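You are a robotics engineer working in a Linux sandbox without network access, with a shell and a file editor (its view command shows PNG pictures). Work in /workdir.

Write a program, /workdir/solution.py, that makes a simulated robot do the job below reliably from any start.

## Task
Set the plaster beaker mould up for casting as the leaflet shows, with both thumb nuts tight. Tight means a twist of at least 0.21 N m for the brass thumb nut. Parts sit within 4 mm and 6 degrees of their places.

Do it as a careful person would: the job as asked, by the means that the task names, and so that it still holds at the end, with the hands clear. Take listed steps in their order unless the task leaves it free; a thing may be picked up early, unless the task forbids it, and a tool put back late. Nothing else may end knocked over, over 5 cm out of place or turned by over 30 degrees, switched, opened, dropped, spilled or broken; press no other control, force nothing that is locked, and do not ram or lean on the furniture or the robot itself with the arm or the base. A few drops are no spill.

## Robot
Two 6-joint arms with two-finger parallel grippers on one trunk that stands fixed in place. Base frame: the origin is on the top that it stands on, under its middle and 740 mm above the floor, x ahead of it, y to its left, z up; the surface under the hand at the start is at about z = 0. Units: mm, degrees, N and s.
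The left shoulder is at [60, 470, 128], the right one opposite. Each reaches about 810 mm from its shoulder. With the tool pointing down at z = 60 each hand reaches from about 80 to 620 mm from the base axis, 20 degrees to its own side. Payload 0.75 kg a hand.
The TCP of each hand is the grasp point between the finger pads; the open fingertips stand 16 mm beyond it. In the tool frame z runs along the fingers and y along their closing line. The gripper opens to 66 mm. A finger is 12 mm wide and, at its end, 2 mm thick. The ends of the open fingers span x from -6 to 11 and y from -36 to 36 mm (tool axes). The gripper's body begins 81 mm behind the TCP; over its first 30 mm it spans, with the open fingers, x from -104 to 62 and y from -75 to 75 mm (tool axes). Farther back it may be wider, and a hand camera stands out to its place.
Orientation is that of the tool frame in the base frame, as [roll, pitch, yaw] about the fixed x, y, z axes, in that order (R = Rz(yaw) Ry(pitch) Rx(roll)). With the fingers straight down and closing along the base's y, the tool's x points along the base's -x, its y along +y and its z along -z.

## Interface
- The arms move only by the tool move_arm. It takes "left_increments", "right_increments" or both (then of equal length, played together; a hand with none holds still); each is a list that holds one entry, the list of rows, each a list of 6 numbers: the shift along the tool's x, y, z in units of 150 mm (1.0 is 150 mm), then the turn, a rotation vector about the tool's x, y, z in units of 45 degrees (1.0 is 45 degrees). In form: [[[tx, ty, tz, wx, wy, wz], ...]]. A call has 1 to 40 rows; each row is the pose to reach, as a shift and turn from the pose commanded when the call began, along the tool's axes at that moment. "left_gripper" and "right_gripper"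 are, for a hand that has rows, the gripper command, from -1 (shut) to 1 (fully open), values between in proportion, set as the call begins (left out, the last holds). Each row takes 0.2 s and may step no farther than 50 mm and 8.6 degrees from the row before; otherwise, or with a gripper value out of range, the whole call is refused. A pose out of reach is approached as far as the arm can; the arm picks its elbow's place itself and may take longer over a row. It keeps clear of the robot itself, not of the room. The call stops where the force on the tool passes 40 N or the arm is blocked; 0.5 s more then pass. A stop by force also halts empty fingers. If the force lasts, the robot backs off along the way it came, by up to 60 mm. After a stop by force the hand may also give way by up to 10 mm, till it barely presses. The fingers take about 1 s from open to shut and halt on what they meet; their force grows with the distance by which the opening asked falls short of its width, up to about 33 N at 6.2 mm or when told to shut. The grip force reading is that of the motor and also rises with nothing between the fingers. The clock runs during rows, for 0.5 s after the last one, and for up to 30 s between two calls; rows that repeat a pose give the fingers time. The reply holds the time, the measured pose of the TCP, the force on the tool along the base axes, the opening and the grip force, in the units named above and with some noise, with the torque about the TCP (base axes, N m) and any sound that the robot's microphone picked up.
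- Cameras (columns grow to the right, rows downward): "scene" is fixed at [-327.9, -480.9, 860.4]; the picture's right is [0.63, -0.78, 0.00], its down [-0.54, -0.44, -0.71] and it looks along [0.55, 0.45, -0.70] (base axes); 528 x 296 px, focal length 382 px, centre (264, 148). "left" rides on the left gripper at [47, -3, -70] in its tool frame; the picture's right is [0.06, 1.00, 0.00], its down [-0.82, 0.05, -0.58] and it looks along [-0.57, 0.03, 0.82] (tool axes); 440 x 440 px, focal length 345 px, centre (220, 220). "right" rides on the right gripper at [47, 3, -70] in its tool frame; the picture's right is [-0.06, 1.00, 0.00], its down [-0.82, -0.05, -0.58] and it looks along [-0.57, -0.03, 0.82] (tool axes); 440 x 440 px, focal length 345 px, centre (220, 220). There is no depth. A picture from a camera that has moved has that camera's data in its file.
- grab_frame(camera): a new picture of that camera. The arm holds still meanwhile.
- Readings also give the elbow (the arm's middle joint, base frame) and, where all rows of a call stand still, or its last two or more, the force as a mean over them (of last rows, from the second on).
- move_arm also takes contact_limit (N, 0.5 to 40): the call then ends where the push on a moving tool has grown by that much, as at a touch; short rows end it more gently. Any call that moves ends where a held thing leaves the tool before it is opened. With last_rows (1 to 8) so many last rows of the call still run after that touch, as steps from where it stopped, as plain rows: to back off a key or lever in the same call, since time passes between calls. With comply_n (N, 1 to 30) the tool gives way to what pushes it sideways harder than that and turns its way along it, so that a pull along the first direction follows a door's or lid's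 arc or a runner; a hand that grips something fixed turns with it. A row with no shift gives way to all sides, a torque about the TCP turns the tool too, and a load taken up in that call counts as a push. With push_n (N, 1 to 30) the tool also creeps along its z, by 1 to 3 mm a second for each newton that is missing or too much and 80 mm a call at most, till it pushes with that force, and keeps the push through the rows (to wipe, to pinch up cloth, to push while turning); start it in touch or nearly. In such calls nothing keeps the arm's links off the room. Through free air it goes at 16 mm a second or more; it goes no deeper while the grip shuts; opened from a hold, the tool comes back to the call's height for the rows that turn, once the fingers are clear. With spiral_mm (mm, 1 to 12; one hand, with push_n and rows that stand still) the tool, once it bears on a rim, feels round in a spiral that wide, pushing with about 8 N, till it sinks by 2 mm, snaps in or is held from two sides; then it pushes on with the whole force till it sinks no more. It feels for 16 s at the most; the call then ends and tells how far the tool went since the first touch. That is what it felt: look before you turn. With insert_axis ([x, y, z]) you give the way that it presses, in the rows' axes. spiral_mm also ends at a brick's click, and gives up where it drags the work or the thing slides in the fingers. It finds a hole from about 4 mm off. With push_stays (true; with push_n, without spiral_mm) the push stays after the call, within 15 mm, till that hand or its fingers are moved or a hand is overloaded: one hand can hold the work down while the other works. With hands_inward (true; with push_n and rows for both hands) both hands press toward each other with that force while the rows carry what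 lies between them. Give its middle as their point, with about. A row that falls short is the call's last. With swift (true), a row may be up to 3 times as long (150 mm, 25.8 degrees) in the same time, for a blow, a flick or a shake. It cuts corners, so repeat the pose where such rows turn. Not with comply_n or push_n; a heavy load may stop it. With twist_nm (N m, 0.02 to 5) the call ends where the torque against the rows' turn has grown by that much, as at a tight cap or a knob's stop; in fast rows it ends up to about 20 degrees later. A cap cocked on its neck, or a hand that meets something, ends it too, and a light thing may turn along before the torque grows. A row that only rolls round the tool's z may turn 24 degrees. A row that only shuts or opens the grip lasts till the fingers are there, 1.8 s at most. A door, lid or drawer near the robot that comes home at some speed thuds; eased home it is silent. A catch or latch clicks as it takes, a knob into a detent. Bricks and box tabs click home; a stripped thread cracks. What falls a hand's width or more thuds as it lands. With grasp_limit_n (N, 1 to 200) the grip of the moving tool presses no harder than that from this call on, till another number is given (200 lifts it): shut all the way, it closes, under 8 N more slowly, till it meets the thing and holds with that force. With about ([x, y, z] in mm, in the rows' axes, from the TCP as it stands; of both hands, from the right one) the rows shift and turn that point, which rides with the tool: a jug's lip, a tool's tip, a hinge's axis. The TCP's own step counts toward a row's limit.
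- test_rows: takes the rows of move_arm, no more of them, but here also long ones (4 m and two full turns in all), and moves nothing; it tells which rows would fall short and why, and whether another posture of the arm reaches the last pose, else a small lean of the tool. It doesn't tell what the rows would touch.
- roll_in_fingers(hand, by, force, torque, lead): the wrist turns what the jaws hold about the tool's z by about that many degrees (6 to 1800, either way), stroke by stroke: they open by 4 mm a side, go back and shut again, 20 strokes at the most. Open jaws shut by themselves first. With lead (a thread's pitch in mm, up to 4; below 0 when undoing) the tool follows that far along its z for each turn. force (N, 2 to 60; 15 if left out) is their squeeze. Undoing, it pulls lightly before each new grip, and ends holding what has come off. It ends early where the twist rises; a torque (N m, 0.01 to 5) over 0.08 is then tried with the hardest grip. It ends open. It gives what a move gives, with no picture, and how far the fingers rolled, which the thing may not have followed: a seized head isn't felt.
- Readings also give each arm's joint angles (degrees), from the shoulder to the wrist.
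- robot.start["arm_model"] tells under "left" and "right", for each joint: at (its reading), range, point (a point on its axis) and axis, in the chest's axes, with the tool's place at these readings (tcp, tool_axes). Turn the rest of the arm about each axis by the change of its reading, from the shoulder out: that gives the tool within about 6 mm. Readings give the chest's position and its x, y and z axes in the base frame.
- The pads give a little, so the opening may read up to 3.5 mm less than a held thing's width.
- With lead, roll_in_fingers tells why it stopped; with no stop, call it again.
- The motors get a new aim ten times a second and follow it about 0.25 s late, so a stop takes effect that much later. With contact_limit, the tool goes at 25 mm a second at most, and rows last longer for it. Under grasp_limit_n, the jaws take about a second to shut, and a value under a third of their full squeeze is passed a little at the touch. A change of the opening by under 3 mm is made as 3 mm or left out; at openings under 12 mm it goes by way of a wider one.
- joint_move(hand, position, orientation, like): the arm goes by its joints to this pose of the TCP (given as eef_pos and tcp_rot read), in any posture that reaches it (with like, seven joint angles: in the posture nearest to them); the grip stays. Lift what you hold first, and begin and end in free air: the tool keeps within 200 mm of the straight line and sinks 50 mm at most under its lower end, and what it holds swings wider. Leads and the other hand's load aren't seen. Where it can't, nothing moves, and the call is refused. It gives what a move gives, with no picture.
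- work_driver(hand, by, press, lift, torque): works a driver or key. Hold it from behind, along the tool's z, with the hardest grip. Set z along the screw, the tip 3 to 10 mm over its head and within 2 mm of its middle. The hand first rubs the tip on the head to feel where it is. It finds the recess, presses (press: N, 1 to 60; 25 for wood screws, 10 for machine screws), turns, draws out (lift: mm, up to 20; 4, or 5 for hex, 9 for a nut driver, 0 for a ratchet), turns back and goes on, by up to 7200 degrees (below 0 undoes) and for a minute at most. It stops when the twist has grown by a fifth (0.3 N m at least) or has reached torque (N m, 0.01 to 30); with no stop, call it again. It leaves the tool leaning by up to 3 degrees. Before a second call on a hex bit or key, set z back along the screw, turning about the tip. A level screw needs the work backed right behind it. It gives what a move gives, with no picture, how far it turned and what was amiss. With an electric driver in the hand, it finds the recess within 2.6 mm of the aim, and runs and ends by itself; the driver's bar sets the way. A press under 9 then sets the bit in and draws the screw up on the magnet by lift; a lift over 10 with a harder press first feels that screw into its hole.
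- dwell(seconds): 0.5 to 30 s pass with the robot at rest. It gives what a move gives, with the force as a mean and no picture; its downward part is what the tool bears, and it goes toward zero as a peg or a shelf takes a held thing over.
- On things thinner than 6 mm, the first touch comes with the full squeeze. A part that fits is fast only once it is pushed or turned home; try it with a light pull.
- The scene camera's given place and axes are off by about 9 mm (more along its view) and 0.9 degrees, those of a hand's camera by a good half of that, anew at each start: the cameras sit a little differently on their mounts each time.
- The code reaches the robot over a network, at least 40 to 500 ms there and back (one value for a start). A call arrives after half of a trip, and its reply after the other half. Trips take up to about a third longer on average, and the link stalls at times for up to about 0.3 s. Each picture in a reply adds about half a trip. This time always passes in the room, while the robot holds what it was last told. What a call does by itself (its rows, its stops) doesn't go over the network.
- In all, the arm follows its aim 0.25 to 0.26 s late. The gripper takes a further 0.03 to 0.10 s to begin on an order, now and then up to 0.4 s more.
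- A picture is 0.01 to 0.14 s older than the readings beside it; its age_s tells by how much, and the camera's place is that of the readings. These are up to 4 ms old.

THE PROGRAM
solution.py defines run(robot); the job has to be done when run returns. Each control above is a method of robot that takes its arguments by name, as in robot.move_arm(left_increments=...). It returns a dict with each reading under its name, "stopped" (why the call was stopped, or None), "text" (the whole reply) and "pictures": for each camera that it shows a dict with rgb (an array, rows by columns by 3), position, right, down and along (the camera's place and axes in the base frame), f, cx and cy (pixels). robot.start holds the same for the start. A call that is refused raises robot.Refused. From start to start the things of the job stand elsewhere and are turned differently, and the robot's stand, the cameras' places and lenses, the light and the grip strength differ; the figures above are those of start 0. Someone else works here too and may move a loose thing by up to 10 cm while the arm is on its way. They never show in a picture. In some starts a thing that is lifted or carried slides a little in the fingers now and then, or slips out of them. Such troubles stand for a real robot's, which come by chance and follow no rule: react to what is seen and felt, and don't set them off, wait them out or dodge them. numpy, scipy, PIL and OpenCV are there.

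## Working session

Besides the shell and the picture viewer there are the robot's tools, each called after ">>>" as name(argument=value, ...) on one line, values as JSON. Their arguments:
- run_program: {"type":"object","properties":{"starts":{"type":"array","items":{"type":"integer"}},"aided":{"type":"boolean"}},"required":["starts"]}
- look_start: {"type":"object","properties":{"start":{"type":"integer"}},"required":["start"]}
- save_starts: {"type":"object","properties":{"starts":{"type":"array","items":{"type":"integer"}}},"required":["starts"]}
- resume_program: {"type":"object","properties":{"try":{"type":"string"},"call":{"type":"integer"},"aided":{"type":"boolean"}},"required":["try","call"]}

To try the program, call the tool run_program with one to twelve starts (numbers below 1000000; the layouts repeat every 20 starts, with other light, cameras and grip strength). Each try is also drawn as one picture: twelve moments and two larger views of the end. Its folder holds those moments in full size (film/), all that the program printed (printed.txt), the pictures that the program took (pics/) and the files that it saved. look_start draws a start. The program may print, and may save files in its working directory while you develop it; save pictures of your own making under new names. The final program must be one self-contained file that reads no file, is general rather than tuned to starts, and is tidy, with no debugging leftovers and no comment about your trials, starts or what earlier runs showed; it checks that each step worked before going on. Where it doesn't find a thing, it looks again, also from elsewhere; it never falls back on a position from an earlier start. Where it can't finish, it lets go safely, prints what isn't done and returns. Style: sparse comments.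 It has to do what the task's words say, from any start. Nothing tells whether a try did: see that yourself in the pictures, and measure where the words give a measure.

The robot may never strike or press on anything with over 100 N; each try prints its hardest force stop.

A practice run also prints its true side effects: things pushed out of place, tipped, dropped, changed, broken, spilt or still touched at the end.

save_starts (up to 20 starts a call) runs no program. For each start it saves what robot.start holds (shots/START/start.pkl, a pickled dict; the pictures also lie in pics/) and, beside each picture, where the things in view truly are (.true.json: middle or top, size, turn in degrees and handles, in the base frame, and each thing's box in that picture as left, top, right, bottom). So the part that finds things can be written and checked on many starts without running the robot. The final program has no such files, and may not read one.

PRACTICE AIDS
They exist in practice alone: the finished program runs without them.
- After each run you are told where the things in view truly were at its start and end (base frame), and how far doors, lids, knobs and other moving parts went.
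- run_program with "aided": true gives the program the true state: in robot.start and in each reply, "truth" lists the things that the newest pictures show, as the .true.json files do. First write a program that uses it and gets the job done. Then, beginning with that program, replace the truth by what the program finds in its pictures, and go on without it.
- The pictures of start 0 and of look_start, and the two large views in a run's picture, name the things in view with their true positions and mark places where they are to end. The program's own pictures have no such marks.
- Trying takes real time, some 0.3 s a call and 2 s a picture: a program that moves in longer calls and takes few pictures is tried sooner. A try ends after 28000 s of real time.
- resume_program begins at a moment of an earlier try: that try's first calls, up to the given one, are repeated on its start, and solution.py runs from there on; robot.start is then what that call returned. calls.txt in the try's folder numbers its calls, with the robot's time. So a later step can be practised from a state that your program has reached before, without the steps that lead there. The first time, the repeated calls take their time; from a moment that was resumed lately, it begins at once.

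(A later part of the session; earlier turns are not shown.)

View /workdir/v/a.png

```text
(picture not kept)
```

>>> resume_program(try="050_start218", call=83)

```text
start 218: the program ran to its end; ended at 200 s after 0 calls; force stops 1, the hardest at 60 N; side effects: mould half is still touched; picture: runs/051_start218/film.png
truly, at the start (base frame, mm): mould clamp base middle [315.0, 35.0, 101.0], turned -89.0 degrees; plaster foot block middle [394.0, 327.0, 29.0], turned -89.0 degrees; plaster mould half middle [286.0, 325.0, 50.0], turned -89.0 degrees; plaster mould half middle [158.0, 259.0, 50.0], turned 128.0 degrees; mould hoop middle [454.0, -327.0, 18.0], turned -77.0 degrees; plaster pouring collar middle [412.0, 212.0, 28.0], turned -89.0 degrees; wooden clamp bar middle [165.0, -248.0, 18.0], turned 58.0 degrees; slip funnel middle [440.0, 19.0, 39.0], turned -81.0 degrees; brass thumb nut middle [423.0, 105.0, 21.0], turned 102.0 degrees; brass thumb nut middle [315.0, -216.0, 21.0], turned -87.0 degrees; wooden funnel ring middle [409.0, -138.0, 24.0], turned -89.0 degrees; mould board middle [315.0, 35.0, 6.0], turned -89.0 degrees; mould leaflet middle [590.0, 295.0, 133.0], turned -90.0 degrees
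truly, at the end (base frame, mm): mould clamp base middle [315.0, 35.0, 101.0], turned -89.0 degrees; plaster foot block middle [316.0, 36.0, 51.0], turned -89.0 degrees; plaster mould half middle [279.0, 266.0, 50.0], turned -89.0 degrees; plaster mould half middle [158.0, 259.0, 50.0], turned 128.0 degrees; mould hoop middle [454.0, -327.0, 18.0], turned -77.0 degrees; plaster pouring collar middle [412.0, 212.0, 28.0], turned -89.0 degrees; wooden clamp bar middle [165.0, -248.0, 18.0], turned 58.0 degrees; slip funnel middle [440.0, 19.0, 39.0], turned -81.0 degrees; brass thumb nut middle [423.0, 105.0, 21.0], turned 102.0 degrees; brass thumb nut middle [315.0, -216.0, 21.0], turned -87.0 degrees; orange t-shirt middle [309.0, 571.0, 35.0], its own corners (two of the hem, then the upper outer ends) [[229.0, 576.0, 2.0], [306.0, 595.0, 2.0], [326.0, 471.0, 1.0], [249.0, 643.0, 3.0]], the middle of its top edge [402.0, 519.0, 2.0], 18% lying open; mould board middle [315.0, 35.0, 6.0], turned -89.0 degrees; mould leaflet middle [590.0, 295.0, 133.0], turned -90.0 degrees
{'left_eef_pos': [288.9, 300.2, 103.9], 'left_tcp_rot': [178.4, 6.3, 92.7], 'left_wrist_force': [-0.9, 0.0, 8.7], 'left_torque': [0.09, 0.13, -0.05], 'left_width': 34.2, 'left_grasp_force': 0.0}
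["left joints allow a turn about the tool's z of: [120.0, -230.0]", 'stops so far: 1, the hardest at 60 N', 'stopped in row 6 (left hand): the force on the tool passed its limit at 60 N (the readings are from after the stop); the commanded pose is now the measured one']
```

```bash
cd /workdir; cp dev/solution_050.py solution.py
```

```text
(no output)
```

```bash
cd /workdir; ls; ls dev | head -100; wc -l src/*.py solution.py; cmp solution.py dev/solution_050.py && echo same
```

```text
__pycache__
dev
pics
runs
shots
solution.py
src
start0
v
base0.py
base1.py
build.sh
cal.py
chaos.py
cmp.py
cramped.py
ed.py
find.py
fit0.py
halves.py
held.py
hoops.py
hunt.py
lead.py
lib.py
log.py
margin.py
mont.py
pics.py
plan.py
rec.py
reg.py
reheld.py
rel.py
rests.py
resume.py
show.py
solution_038.py
solution_045.py
solution_050.py
src_038
src_045
src_050
stiff.py
t_noise.py
t_steer.py
t_survey.py
tail.py
    92 src/a_geometry.py
   202 src/b_shapes.py
   247 src/c_vision.py
   105 src/d_arm.py
   160 src/e_hand.py
   206 src/f_bench.py
   322 src/g_plan.py
   235 src/h_eyes.py
   433 src/i_job.py
  1988 solution.py
  3990 total
same
Tidied after 037 (ramp, Knock). Next: final build unaided
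Run 038 UNAIDED final build (=dev/solution_038.py, dev/src_038): 100,102,104,105,106,107,113,115,116,119: 9/10; 107 failed (foot z51, halves 3 mm ajar, hoop never on), no force stops
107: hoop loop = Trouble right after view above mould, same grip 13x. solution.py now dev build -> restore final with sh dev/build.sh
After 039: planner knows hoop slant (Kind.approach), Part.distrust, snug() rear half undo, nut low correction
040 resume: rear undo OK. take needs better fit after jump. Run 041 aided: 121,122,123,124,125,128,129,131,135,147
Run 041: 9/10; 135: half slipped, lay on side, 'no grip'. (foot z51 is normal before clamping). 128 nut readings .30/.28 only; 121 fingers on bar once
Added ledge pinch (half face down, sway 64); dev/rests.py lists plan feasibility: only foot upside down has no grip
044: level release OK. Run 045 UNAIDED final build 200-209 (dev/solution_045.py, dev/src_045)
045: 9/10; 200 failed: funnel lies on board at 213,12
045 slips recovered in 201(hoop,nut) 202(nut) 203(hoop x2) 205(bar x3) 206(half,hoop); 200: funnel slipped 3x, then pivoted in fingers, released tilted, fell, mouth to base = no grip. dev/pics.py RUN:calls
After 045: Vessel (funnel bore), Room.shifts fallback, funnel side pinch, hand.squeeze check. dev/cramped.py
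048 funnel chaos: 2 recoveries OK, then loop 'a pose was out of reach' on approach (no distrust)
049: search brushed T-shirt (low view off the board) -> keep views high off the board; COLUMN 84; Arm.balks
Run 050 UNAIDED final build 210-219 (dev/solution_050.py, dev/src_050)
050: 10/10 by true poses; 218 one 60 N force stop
```

```bash
cd /workdir; cat src/i_job.py
```

```text
# ---------------------------------------------------------------- the job

# Each step's part, its seat on the base, and the earlier steps whose parts it has to line up with.
STEPS = {
    "foot block": ("foot block", pose((0, 0, 22)), []),
    "rear half": ("half", pose((0, 0, 42)), ["foot block"]),
    "front half": ("half", pose((0, 0, 42), (0, 0, 180)), ["rear half"]),
    "hoop": ("hoop", pose((0, 0, 90)), ["rear half", "front half"]),
    "collar": ("collar", pose((0, 0, 108)), ["rear half", "front half"]),
    "bar": ("bar", pose((0, 0, 141.5)), []),
    "first nut": ("nut", pose((STUD_X, 0, 161)), []),
    "second nut": ("nut", pose((-STUD_X, 0, 161)), []),
    "funnel": ("funnel", pose((0, 0, 133.5)), ["bar"]),
}
PITCH, THREAD, TIGHT, WRIST_FRICTION = 1.25, 7.5, 0.21, 0.06
SEATED, FLUSH, PERCHED, MOST_TRIES = 3.3, 1.1, 25.5, 30


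class Job(Scout):
    """Takes the steps in their order. A step is done once its part is seen on its seat."""

    def __init__(self, hands):
        super().__init__(hands)
        self.parts = {step: Part(name) for step, (name, _, _) in STEPS.items()}
        self.done, self.tries, self.presses = set(), Counter(), 0

    def pending(self):
        return [step for step in STEPS if step not in self.done]

    def goal(self, step):
        _, seat, guides = STEPS[step]
        offsets = [between(self.base.pose, self.parts[guide].pose @ inv(STEPS[guide][1])) for guide in guides]
        return self.base.pose @ nudge(np.mean(offsets or [np.zeros(6)], 0) * (1, 1, 0, 0, 0, 1)) @ seat

    def offset(self, step):
        """How far the worst point of a step's part is beside and above its seat."""
        part, goal = self.parts[step], self.goal(step)
        off = apply(part.nearest_twin(goal), part.shape.outer) - apply(goal, part.shape.outer)
        return norm(off[:, :2], axis=1).max(), off[:, 2].max()

    def take(self, hand, part, pinch, grip):
        views = []
        for height in (56, 0):
            self.go(hand, hand.leaning(raised(backed(part.pose @ grip, APPROACH), height)), opening=pinch.opening)
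            views.append(hand.look())
            fit = self.track(part, views[-1], [(3, 4), (9, 6, 0.1)])
            if fit.quality < 0.45 + 0.17 * ramp(norm(fit.x[:3]), 10, 25):
                part.lost = True
                raise Trouble(f"the {part.name} isn't where it was")
            part.put(fit.pose)
        both = self.refit(part, views, 2, 3)
        part.put(self.levelled(both if both.quality > fit.quality - 0.15 else fit, self.besides(part)))
        hand.slide(backed(part.pose @ grip, APPROACH - 8))
        hand.slide(part.pose @ grip, 8)
        part.pinch = pinch
        hand.grip(0, grasp_limit_n=part.kind.squeeze)
        if not max(2, pinch.width - 6) < hand.width < min(pinch.width + 9, pinch.opening - 4):
            hand.grip(pinch.opening)
            part.lost = True
            part.failures.append((hand, grip))
            raise Trouble(f"the grip missed the {part.name}")
        hand.held = part
        part.put(part.pose, hand.tool)
        part.local[1, 3] -= (part.local @ grip)[1, 3]
        self.lift(hand, hand.tool())

    def lift(self, hand, start, height=26):
        """Lifts the held part. A half that comes up with the hoop is set back and shaken off."""
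        halves = [self.parts[step] for step in STEPS["hoop"][2] if hand.held.shape is HOOP and hand.held.bottom > 80]
        ajar = halves and not self.flush()
        for size in (2.5, 4, 4):
            hand.slide(raised(start, height), 10)
            view = hand.look()
            fits = [self.refit(half, [view], 2, 2, [raised(half.pose, height)]) for half in halves]
            if not any(fit.count > 50 and fit.pose[2, 3] > half.bottom + height / 2 for fit, half in zip(fits, halves)):
                self.see_held(hand, view)
                if ajar:
                    raise Trouble("the halves stand ajar")
                return
            _log("half hangs", loud=1)
            hand.slide(raised(start, 2), 5)
            hand.wiggle(size, 2)
            ajar = True
        self.release(hand)
        self.presses = 0
        raise Trouble("a half is wedged in the hoop")

    def see_held(self, hand, view):
        """Brings the held part's place in the grip up to date. It may have slid or swung between the pads."""
        part, pad = hand.held, pose((2.7, 0, 9))
        ways = between(part.local, pad @ nudge(np.diag([0.5, 0, 4, 0, 1.2, 0])) @ inv(pad) @ part.local)
        fit = self.track(part, view, [(0.5, 0.8), (0.5, 0.8, 0.025), (2, 3, 0.06), (5, 10, 0.1)], ways)
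        _log("held %.2f" % fit.quality, fit.doubt[0, 0] ** .5, fit.x.round(1), fit=fit)
        if fit.quality < 0.35:
            raise Trouble(f"the {hand.held.name} doesn't show in the grip")
        hand.held.put(fit.pose, hand.tool)

    def release(self, hand):
        """Lets go and backs off. A hand that lies on its side goes level, or its lower finger would tip the part."""
        part, hand.held = hand.held, None
        part.put(part.pose)
        hand.relax()
        hand.grip(part.pinch.opening)
        T = hand.tool()
        if abs(T[2, 1]) > 0.75:
            hand.slide(pose(-40 * T[:3, 2] * FLAT) @ T, 4)
        else:
            hand.slide(hand.tool(hand.leaning(backed(T, APPROACH - 4))))

    def lay(self, hand, spot=None):
        """Lays the held part on a free spot."""
        part = hand.held
        grip, cost = inv(part.local), np.inf
        if spot is not None:
            costs = self.effort(hand, part, spot @ part.kind.twins @ grip, part.pinch.opening, floor=0, spare=0)
            cost, spot = costs.min(), spot @ part.kind.twins[costs.argmin()]
        if np.isinf(cost):
            cost, spot = self.laying(hand, part, self.places(part, [hand], 8), grip, part.pinch.opening)
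        if np.isinf(cost):
            raise Trouble(f"there is no place to lay the {part.name}")
        self.go(hand, hand.leaning(raised(spot @ grip, 22)))
        self.set_down(hand, spot @ grip, 8)

    def set_down(self, hand, T, height):
        part = hand.held
        hand.slide(raised(T, height), 8)
        hand.lower(lambda height: raised(T, height), part.local[:3, 3], 0, np.inf, -16)
        self.release(hand)
        part.lost = tilt(part.pose) > 8 or abs(part.bottom - BOARD_TOP) > 5

    def seat(self, hand, step):
        part, kind = hand.held, hand.held.kind
        costs = self.seating(hand, part, self.goal(step), inv(part.local), -1)[:, 0]
        if np.isinf(costs.min()):
            raise Trouble(f"the {part.name} can't be seated in this grip")
        rolls = hand.solve(self.goal(step) @ kind.twins @ inv(part.local))[:, 5]
        twin = kind.twins[np.argmin(costs + abs(rolls - hand.joints[5]) / 60)]
        way, slant = kind.approach(twin @ inv(part.local))
        heights, asides, manner = [0], [0], {"entry": kind.entry}
        if part.shape is HALF:
            heights, asides, manner = (4, 13, 25, 40), (-1, 2.5, 2.5, 9), {"entry": 3}
        elif part.shape is HOOP:
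            heights, asides = (30, 32.5), (-0.3, 1.7)
            manner = {"entry": 27, "wiggles": [2, 3], "stride": 1.6, "push": 4}

        def tool(height):
            lift = pose(way * np.interp(height, heights, asides) + height * UP)
            return self.goal(step) @ lift @ slant @ twin @ inv(part.local)

        self.go(hand, hand.leaning(tool(kind.entry + HOVER + (18 if part.shape is HALF else 12))))
        for _ in range(4):
            self.see_seating(hand, step)
            hand.slide(tool(kind.entry + HOVER), 8)
            hand.lower(tool, part.local[:3, 3], home=kind.drop + SEATED, until=kind.drop or -10, **manner)
            self.see_seating(hand, step)
            _log("low", np.round(self.offset(step), 1), between(self.goal(step), part.pose @ inv(twin)).round(1))
            if kind.drop or self.offset(step)[1] < 5.5:
                self.presses = 0
                return self.release(hand)
            hand.relax()
            hand.wiggle(1.5, -6)
            hand.slide(tool(kind.entry + HOVER + 6), 6)
        raise Trouble(f"the {part.name} doesn't go home")

    def see_seating(self, hand, step):
        view = hand.look()
        self.see_held(hand, view)
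        self.calibration.see_base(view, self.besides(self.base))
        self.review(STEPS[step][2], [view])

    def press(self, hoop):
        """Presses the high side of a stuck hoop down with the shut fingertips."""
        slope, perched = hoop.pose[2, :2], self.offset("hoop")[1] > PERCHED
        place = np.array([40 * slope[0] / max(norm(slope), 0.04), np.copysign(46.5, slope[1]), 18])
        top, opposite = point(hoop.pose, place), point(hoop.pose, place * (-1, -1, 1))
        tip = np.array([2.7, 0, FINGER_TIP])
        T = pose(top + 20 * UP) @ spin(2, heading(hoop.pose) + np.array([90, 270])) @ DOWN @ pose(-tip)
        options = [(hand, q) for hand in self.hands for q in hand.leaning(T)]
        costs = [self.effort(hand, hoop, raised(hand.tool(q[None]), -20), 0, 0, spare=0)[0] for hand, q in options]
        if np.isinf(min(costs)):
            raise Trouble("no hand can press the hoop")
        hand, q = options[np.argmin(costs)]
        T = pose(top - point(hand.tool(q), tip)) @ hand.tool(q)
        self.go(hand, hand.leaning(raised(T, 25)), opening=0)
        hand.slide(raised(T, 7), 8)
        depth = max(opposite[2] - 10, self.goal("hoop")[2, 3] + 19) - top[2]
        home, push = (-3, 3) if perched else (np.inf, 9)
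        hand.lower(lambda height: raised(T, height), tip, 2, home, depth, push=push)
        self.presses += 1
        hand.slide(raised(T, 15))
        return hand

    def see_hoop(self, hoop, views):
        """The hoop's fit on the halves, and its worth. Their edges can pass for its own, so its colour decides."""
        def overlap(poses):
            return np.mean([view.overlap(HOOP, back @ poses, screens) for view, back, screens in fits[0].views], 0)

        fits = [self.refit(hoop, views, *span) for span in [(2, 3), (4, 9)]]
        grid = nudge(list(product([0], [0], range(0, 28, 3), range(-8, 9, 4), (-6, 0, 6), [0])))
        grid = self.goal("hoop") @ pose(HOOP.middle) @ grid @ pose(-HOOP.middle)
        fits += [Fit(HOOP, views, T, fits[0].doubt, self.besides(hoop)).adjust((8, 5, 3, 2))
                 for T in grid[np.argsort(-overlap(grid))[:6]]]
        worths = ramp(overlap([fit.pose for fit in fits]), 0.1, 0.95) * [fit.quality + 0.1 for fit in fits]
        return fits[worths.argmax()], worths.max()

    def inspect(self, hand, step):
        """Looks at a part on the base, and from a second side if it isn't plainly home."""
        part, views = self.parts[step], []
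        top = point(self.goal(step), part.shape.middle * (1, 1, 2))
        part.lost = True
        for _ in range(2):
            views += self.another_view(hand, part, top, max(170, part.shape.size), views)
            if not views:
                break
            self.calibration.loosen(0.4, 0.2)
            self.calibration.see_base(views[-1], self.besides(self.base) + [part])
            goal = self.goal(step)
            part.put(part.nearest_twin(goal))
            if part.shape is HOOP:
                fit, worth = self.see_hoop(part, views)
            else:
                fit = self.refit(part, views, 2, 3, blend(part.pose, goal, [0.5, 1]))
                worth = fit.quality
            part.put(fit.pose, self.base.frame)
            part.lost = worth < GOOD_FIT
            self.review(STEPS[step][2], views)
            _log("saw %.2f" % worth, np.round(self.offset(step), 1), "bulge %.1f" % self.bulge() if step in ("front half", "hoop") else "", fit=fit)
            if self.seated(step) and part.shape is not HOOP:
                break

    def bulge(self):
        """How much wider or longer than a closed pair the halves stand at their top."""
        top = HALF.solids[1].hi
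        corners = np.vstack([apply(inv(self.goal("hoop")) @ self.parts[step].pose, top * [(-1, 1, 1), (1, 1, 1)])
                             for step in STEPS["hoop"][2]])
        return (np.ptp(corners, axis=0) - 2 * top)[:2].max()

    def flush(self):
        beside, above = self.offset("hoop")
        return beside < 7 and above < PERCHED or self.bulge() < FLUSH + min(0.15 * self.tries["front half"], 1)

    def snug(self, step):
        """Whether a half stands so near the boss and its mate that the hoop can go on."""
        if step == "rear half" and between(self.goal(step), self.parts[step].pose)[1] < 1.4 + 0.2 * self.tries[step]:
            return True
        return self.flush()

    def seated(self, step):
        part, (beside, above) = self.parts[step], self.offset(step)
        above -= np.clip(0.5 * (self.presses - 6), 0, 1.5) * (part.shape is HOOP)
        beside /= 2 if part.shape is NUT else 1
        return not part.lost and max(beside, above) < SEATED and (part.shape is not HALF or self.snug(step))

    def pressable(self, hoop):
        """Whether the hoop is round the halves, or so nearly that a few presses may rock it on."""
        (beside, above), slant = self.offset("hoop"), tilt(hoop.pose)
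        hopeful = slant < 14 and self.presses < (7 if self.flush() else 2)
        return beside < 7 and above < PERCHED + min(slant, 10) * hopeful

    def settle(self, step):
        part = self.parts[step]
        part.put(upright(part.nearest_twin(self.goal(step)), part.shape.hi * UP), self.base.frame)

    def review(self, steps, views):
        """Brings the poses of these steps' seated parts up to date."""
        for step in steps:
            fit = self.refit(self.parts[step], views, 1.2, 0.8)
            _log("review", step, "%.2f" % fit.quality, fit.count, fit.x.round(1))
            if fit.count > 50 and fit.quality > GOOD_FIT:
                self.parts[step].put(fit.pose)
                self.settle(step)

    def tighten(self, step):
        """Turns a nut down in strokes, in small steps near the bar, till two readings show the twist asked for."""
        nut = self.parts[step]
        hand, grip, sweep = self.plan_strokes(nut)
        pinch, twists = nut.kind.pinches[0], [0, 0]

        def tool(angle, height=0):
            return raised(nut.pose, height) @ spin(2, -angle) @ grip

        def turn(start, end):
            hand.follow(hand.solve(tool(np.linspace(start, end, int(abs(end - start) / 7.6) + 2)[1:])))
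            return end

        def tight():
            second, first = sorted(twists)[-2:]
            plain = first > TIGHT + 0.13 and second > TIGHT - 0.04
            return plain or (first + second) / 2 > TIGHT + max(0.02, 0.12 - 0.006 * len(twists))

        self.go(hand, hand.leaning(tool(0, 30)), opening=pinch.opening)
        seen = self.refit(nut, [hand.look()], 1.5, 0.2)
        nut.put(pose(seen.pose[:3, 3]) @ spin(2, heading(nut.pose)), self.base.frame)
        hand.slide(tool(0, 18))
        hand.slide(tool(0), 6)
        for _ in range(int(1.5 * THREAD / PITCH * 360 / sweep) + 4):
            hand.grip(0, grasp_limit_n=nut.kind.squeeze)
            angle, strained = 0, 0
            while angle < sweep and strained < 5 and pinch.width - 3 < hand.width < pinch.width + 3 and not tight():
                room = (self.offset(step)[1] + THREAD) * (len(twists) < 3)
                stride = 4 if strained else 45 if room > 3.8 else 20 if room > 2.6 else 8
                angle = turn(angle, min(sweep, angle + stride))
                twist = hand.torque[2] - WRIST_FRICTION
                strained = strained + 1 if twist > 0.1 or strained > 1 else 0
                twists += [twist] * (strained > 0)
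            hand.relax()
            hand.grip(pinch.opening)
            nut.put(raised(nut.pose, -PITCH * angle / 360), self.base.frame)
            _log("stroke", hand.side, round(tilt(grip @ DOWN)), angle, nut.local[2, 3].round(1), (100 * np.array(twists[2:])).round().astype(int), loud=tight())
            if tight():
                return hand
            if angle < sweep and not strained or len(twists) > 30:
                break
            turn(angle, 0)
            if hand.tool()[2, 3] < tool(0)[2, 3] - 2:
                hand.slide(tool(0))
        raise Trouble("the nut doesn't come tight")

    def swap(self, step):
        """Lets a step use the other part of its kind, if neither is on the base yet."""
        for other in self.pending()[1:2]:
            if STEPS[other][0] == STEPS[step][0] and self.offset(step)[0] > 40:
                self.parts[step], self.parts[other] = self.parts[other], self.parts[step]

    def advance(self, step):
        """Does the next thing that a step needs."""
        part = self.parts[step]
        on_top = [later for later in self.pending()[1:] if self.offset(later)[0] < 60 and self.parts[later].bottom > 45]
        if self.seated(step):
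            self.settle(step)
            if part.shape is NUT:
                hand = self.tighten(step)
                self.calibration.loosen(2, 1.5)
                self.inspect(hand, step)
                if part.lost or self.offset(step)[1] > SEATED - THREAD:
                    raise Trouble("the nut isn't down on the bar")
            _log("DONE", step)
            self.done.add(step)
        elif step == "front half" and not self.snug("rear half"):
            _log("UNDO rear", loud=1)
            self.done.discard("rear half")
        elif on_top:
            hand, pinch, grip, _ = self.plan(self.parts[on_top[-1]], self.goal(on_top[-1]))
            self.take(hand, self.parts[on_top[-1]], pinch, grip)
            self.lay(hand)
        elif part.shape is HOOP and self.pressable(part):
            self.inspect(self.press(part), step)
        else:
            try:
                hand, pinch, grip, spot = self.plan(part, self.goal(step))
            except Trouble:
                self.swap(step)
                raise
            _log("plan", hand.side, "lean %d" % tilt(part.pose @ grip @ DOWN), "" if spot is None else "relay %d" % tilt(spot))
            self.take(hand, part, pinch, grip)
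            if spot is None:
                self.seat(hand, step)
                self.inspect(hand, step)
            else:
                self.lay(hand, spot)

    def let_go(self):
        """Lays down what a hand still holds: on a free spot, or else right below."""
        for hand in [hand for hand in self.hands if hand.held]:
            part = hand.held
            for spot_wanted in (True, False):
                height = part.bottom - BOARD_TOP
                if hand.held and hand.width > max(2, part.pinch.width / 3) and hand.squeeze > 2:
                    part.failures.append((hand, inv(part.local)))
                    with suppress(Trouble):
                        self.lay(hand) if spot_wanted else self.set_down(hand, raised(hand.tool(), -height), height)
            if hand.held:
                part.put(raised(part.pose, -0.8 * height))
                hand.held, part.lost = None, True

    def take_stock(self):
        """Finds what is lost, and undoes the last steps if their parts have been knocked off their seats."""
        views = self.check_base()
        for step, part in self.parts.items():
            if part.lost and self.offset(step)[0] < 10:
                self.inspect(views[-1].arm, step)
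        for part in [part for part in self.parts.values() if part.lost]:
            self.relocate(part)
            _log("found", part.middle.round().astype(int), round(tilt(part.pose)), loud=1)
        for step in reversed([step for step in STEPS if step in self.done]):
            part = self.parts[step]
            if part.shape is not NUT and self.refit(part, views, 1, 0.7).quality < GOOD_FIT:
                self.inspect(views[-1].arm, step)
            self.review([step], views)
            if not self.seated(step):
                _log("UNDO", step, loud=1)
                self.done.discard(step)
                if part.lost:
                    self.relocate(part)
            if step != "front half" and max(self.offset(step)) < 10:
                break

    def look_round(self):
        views = self.survey()
        self.find_parts(views, list(self.parts.values()))
        self.find_label(views)

    def work(self):
        self.look_round()
        while self.pending():
            step = self.pending()[0]
            self.tries[step] += 1
            self.spare = max(0, 3 - self.tries[step] // 4)
            if self.tries[step] > MOST_TRIES:
                raise Trouble(f"the {step} can't be brought home")
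            try:
                if any(part.lost for part in self.parts.values()):
                    self.take_stock()
                step = self.pending()[0]
                self.advance(step)
            except (Trouble, ValueError) as trouble:
                _log(*_why(), loud=1)
                self.let_go()
                self.parts[step].lost = True
                self.tries[step] += MOST_TRIES // 2 if isinstance(trouble, Knock) else 1


def run(robot):
    hands = [Hand(robot, side) for side in ("left", "right")]
    hands[0].other, hands[1].other = hands[::-1]
    job = Job(hands)
    for action in (job.work, job.let_go, *(partial(job.park, hand) for hand in hands)):
        try:
            action()
        except Exception as trouble:
            _log(_tb.format_exc() * (not isinstance(trouble, Trouble)), loud=1)
            print(f"Stopped: {trouble}.")
    print(f"Not done: {', '.join(job.pending())}." if job.pending() else "The mould is set up.")
```

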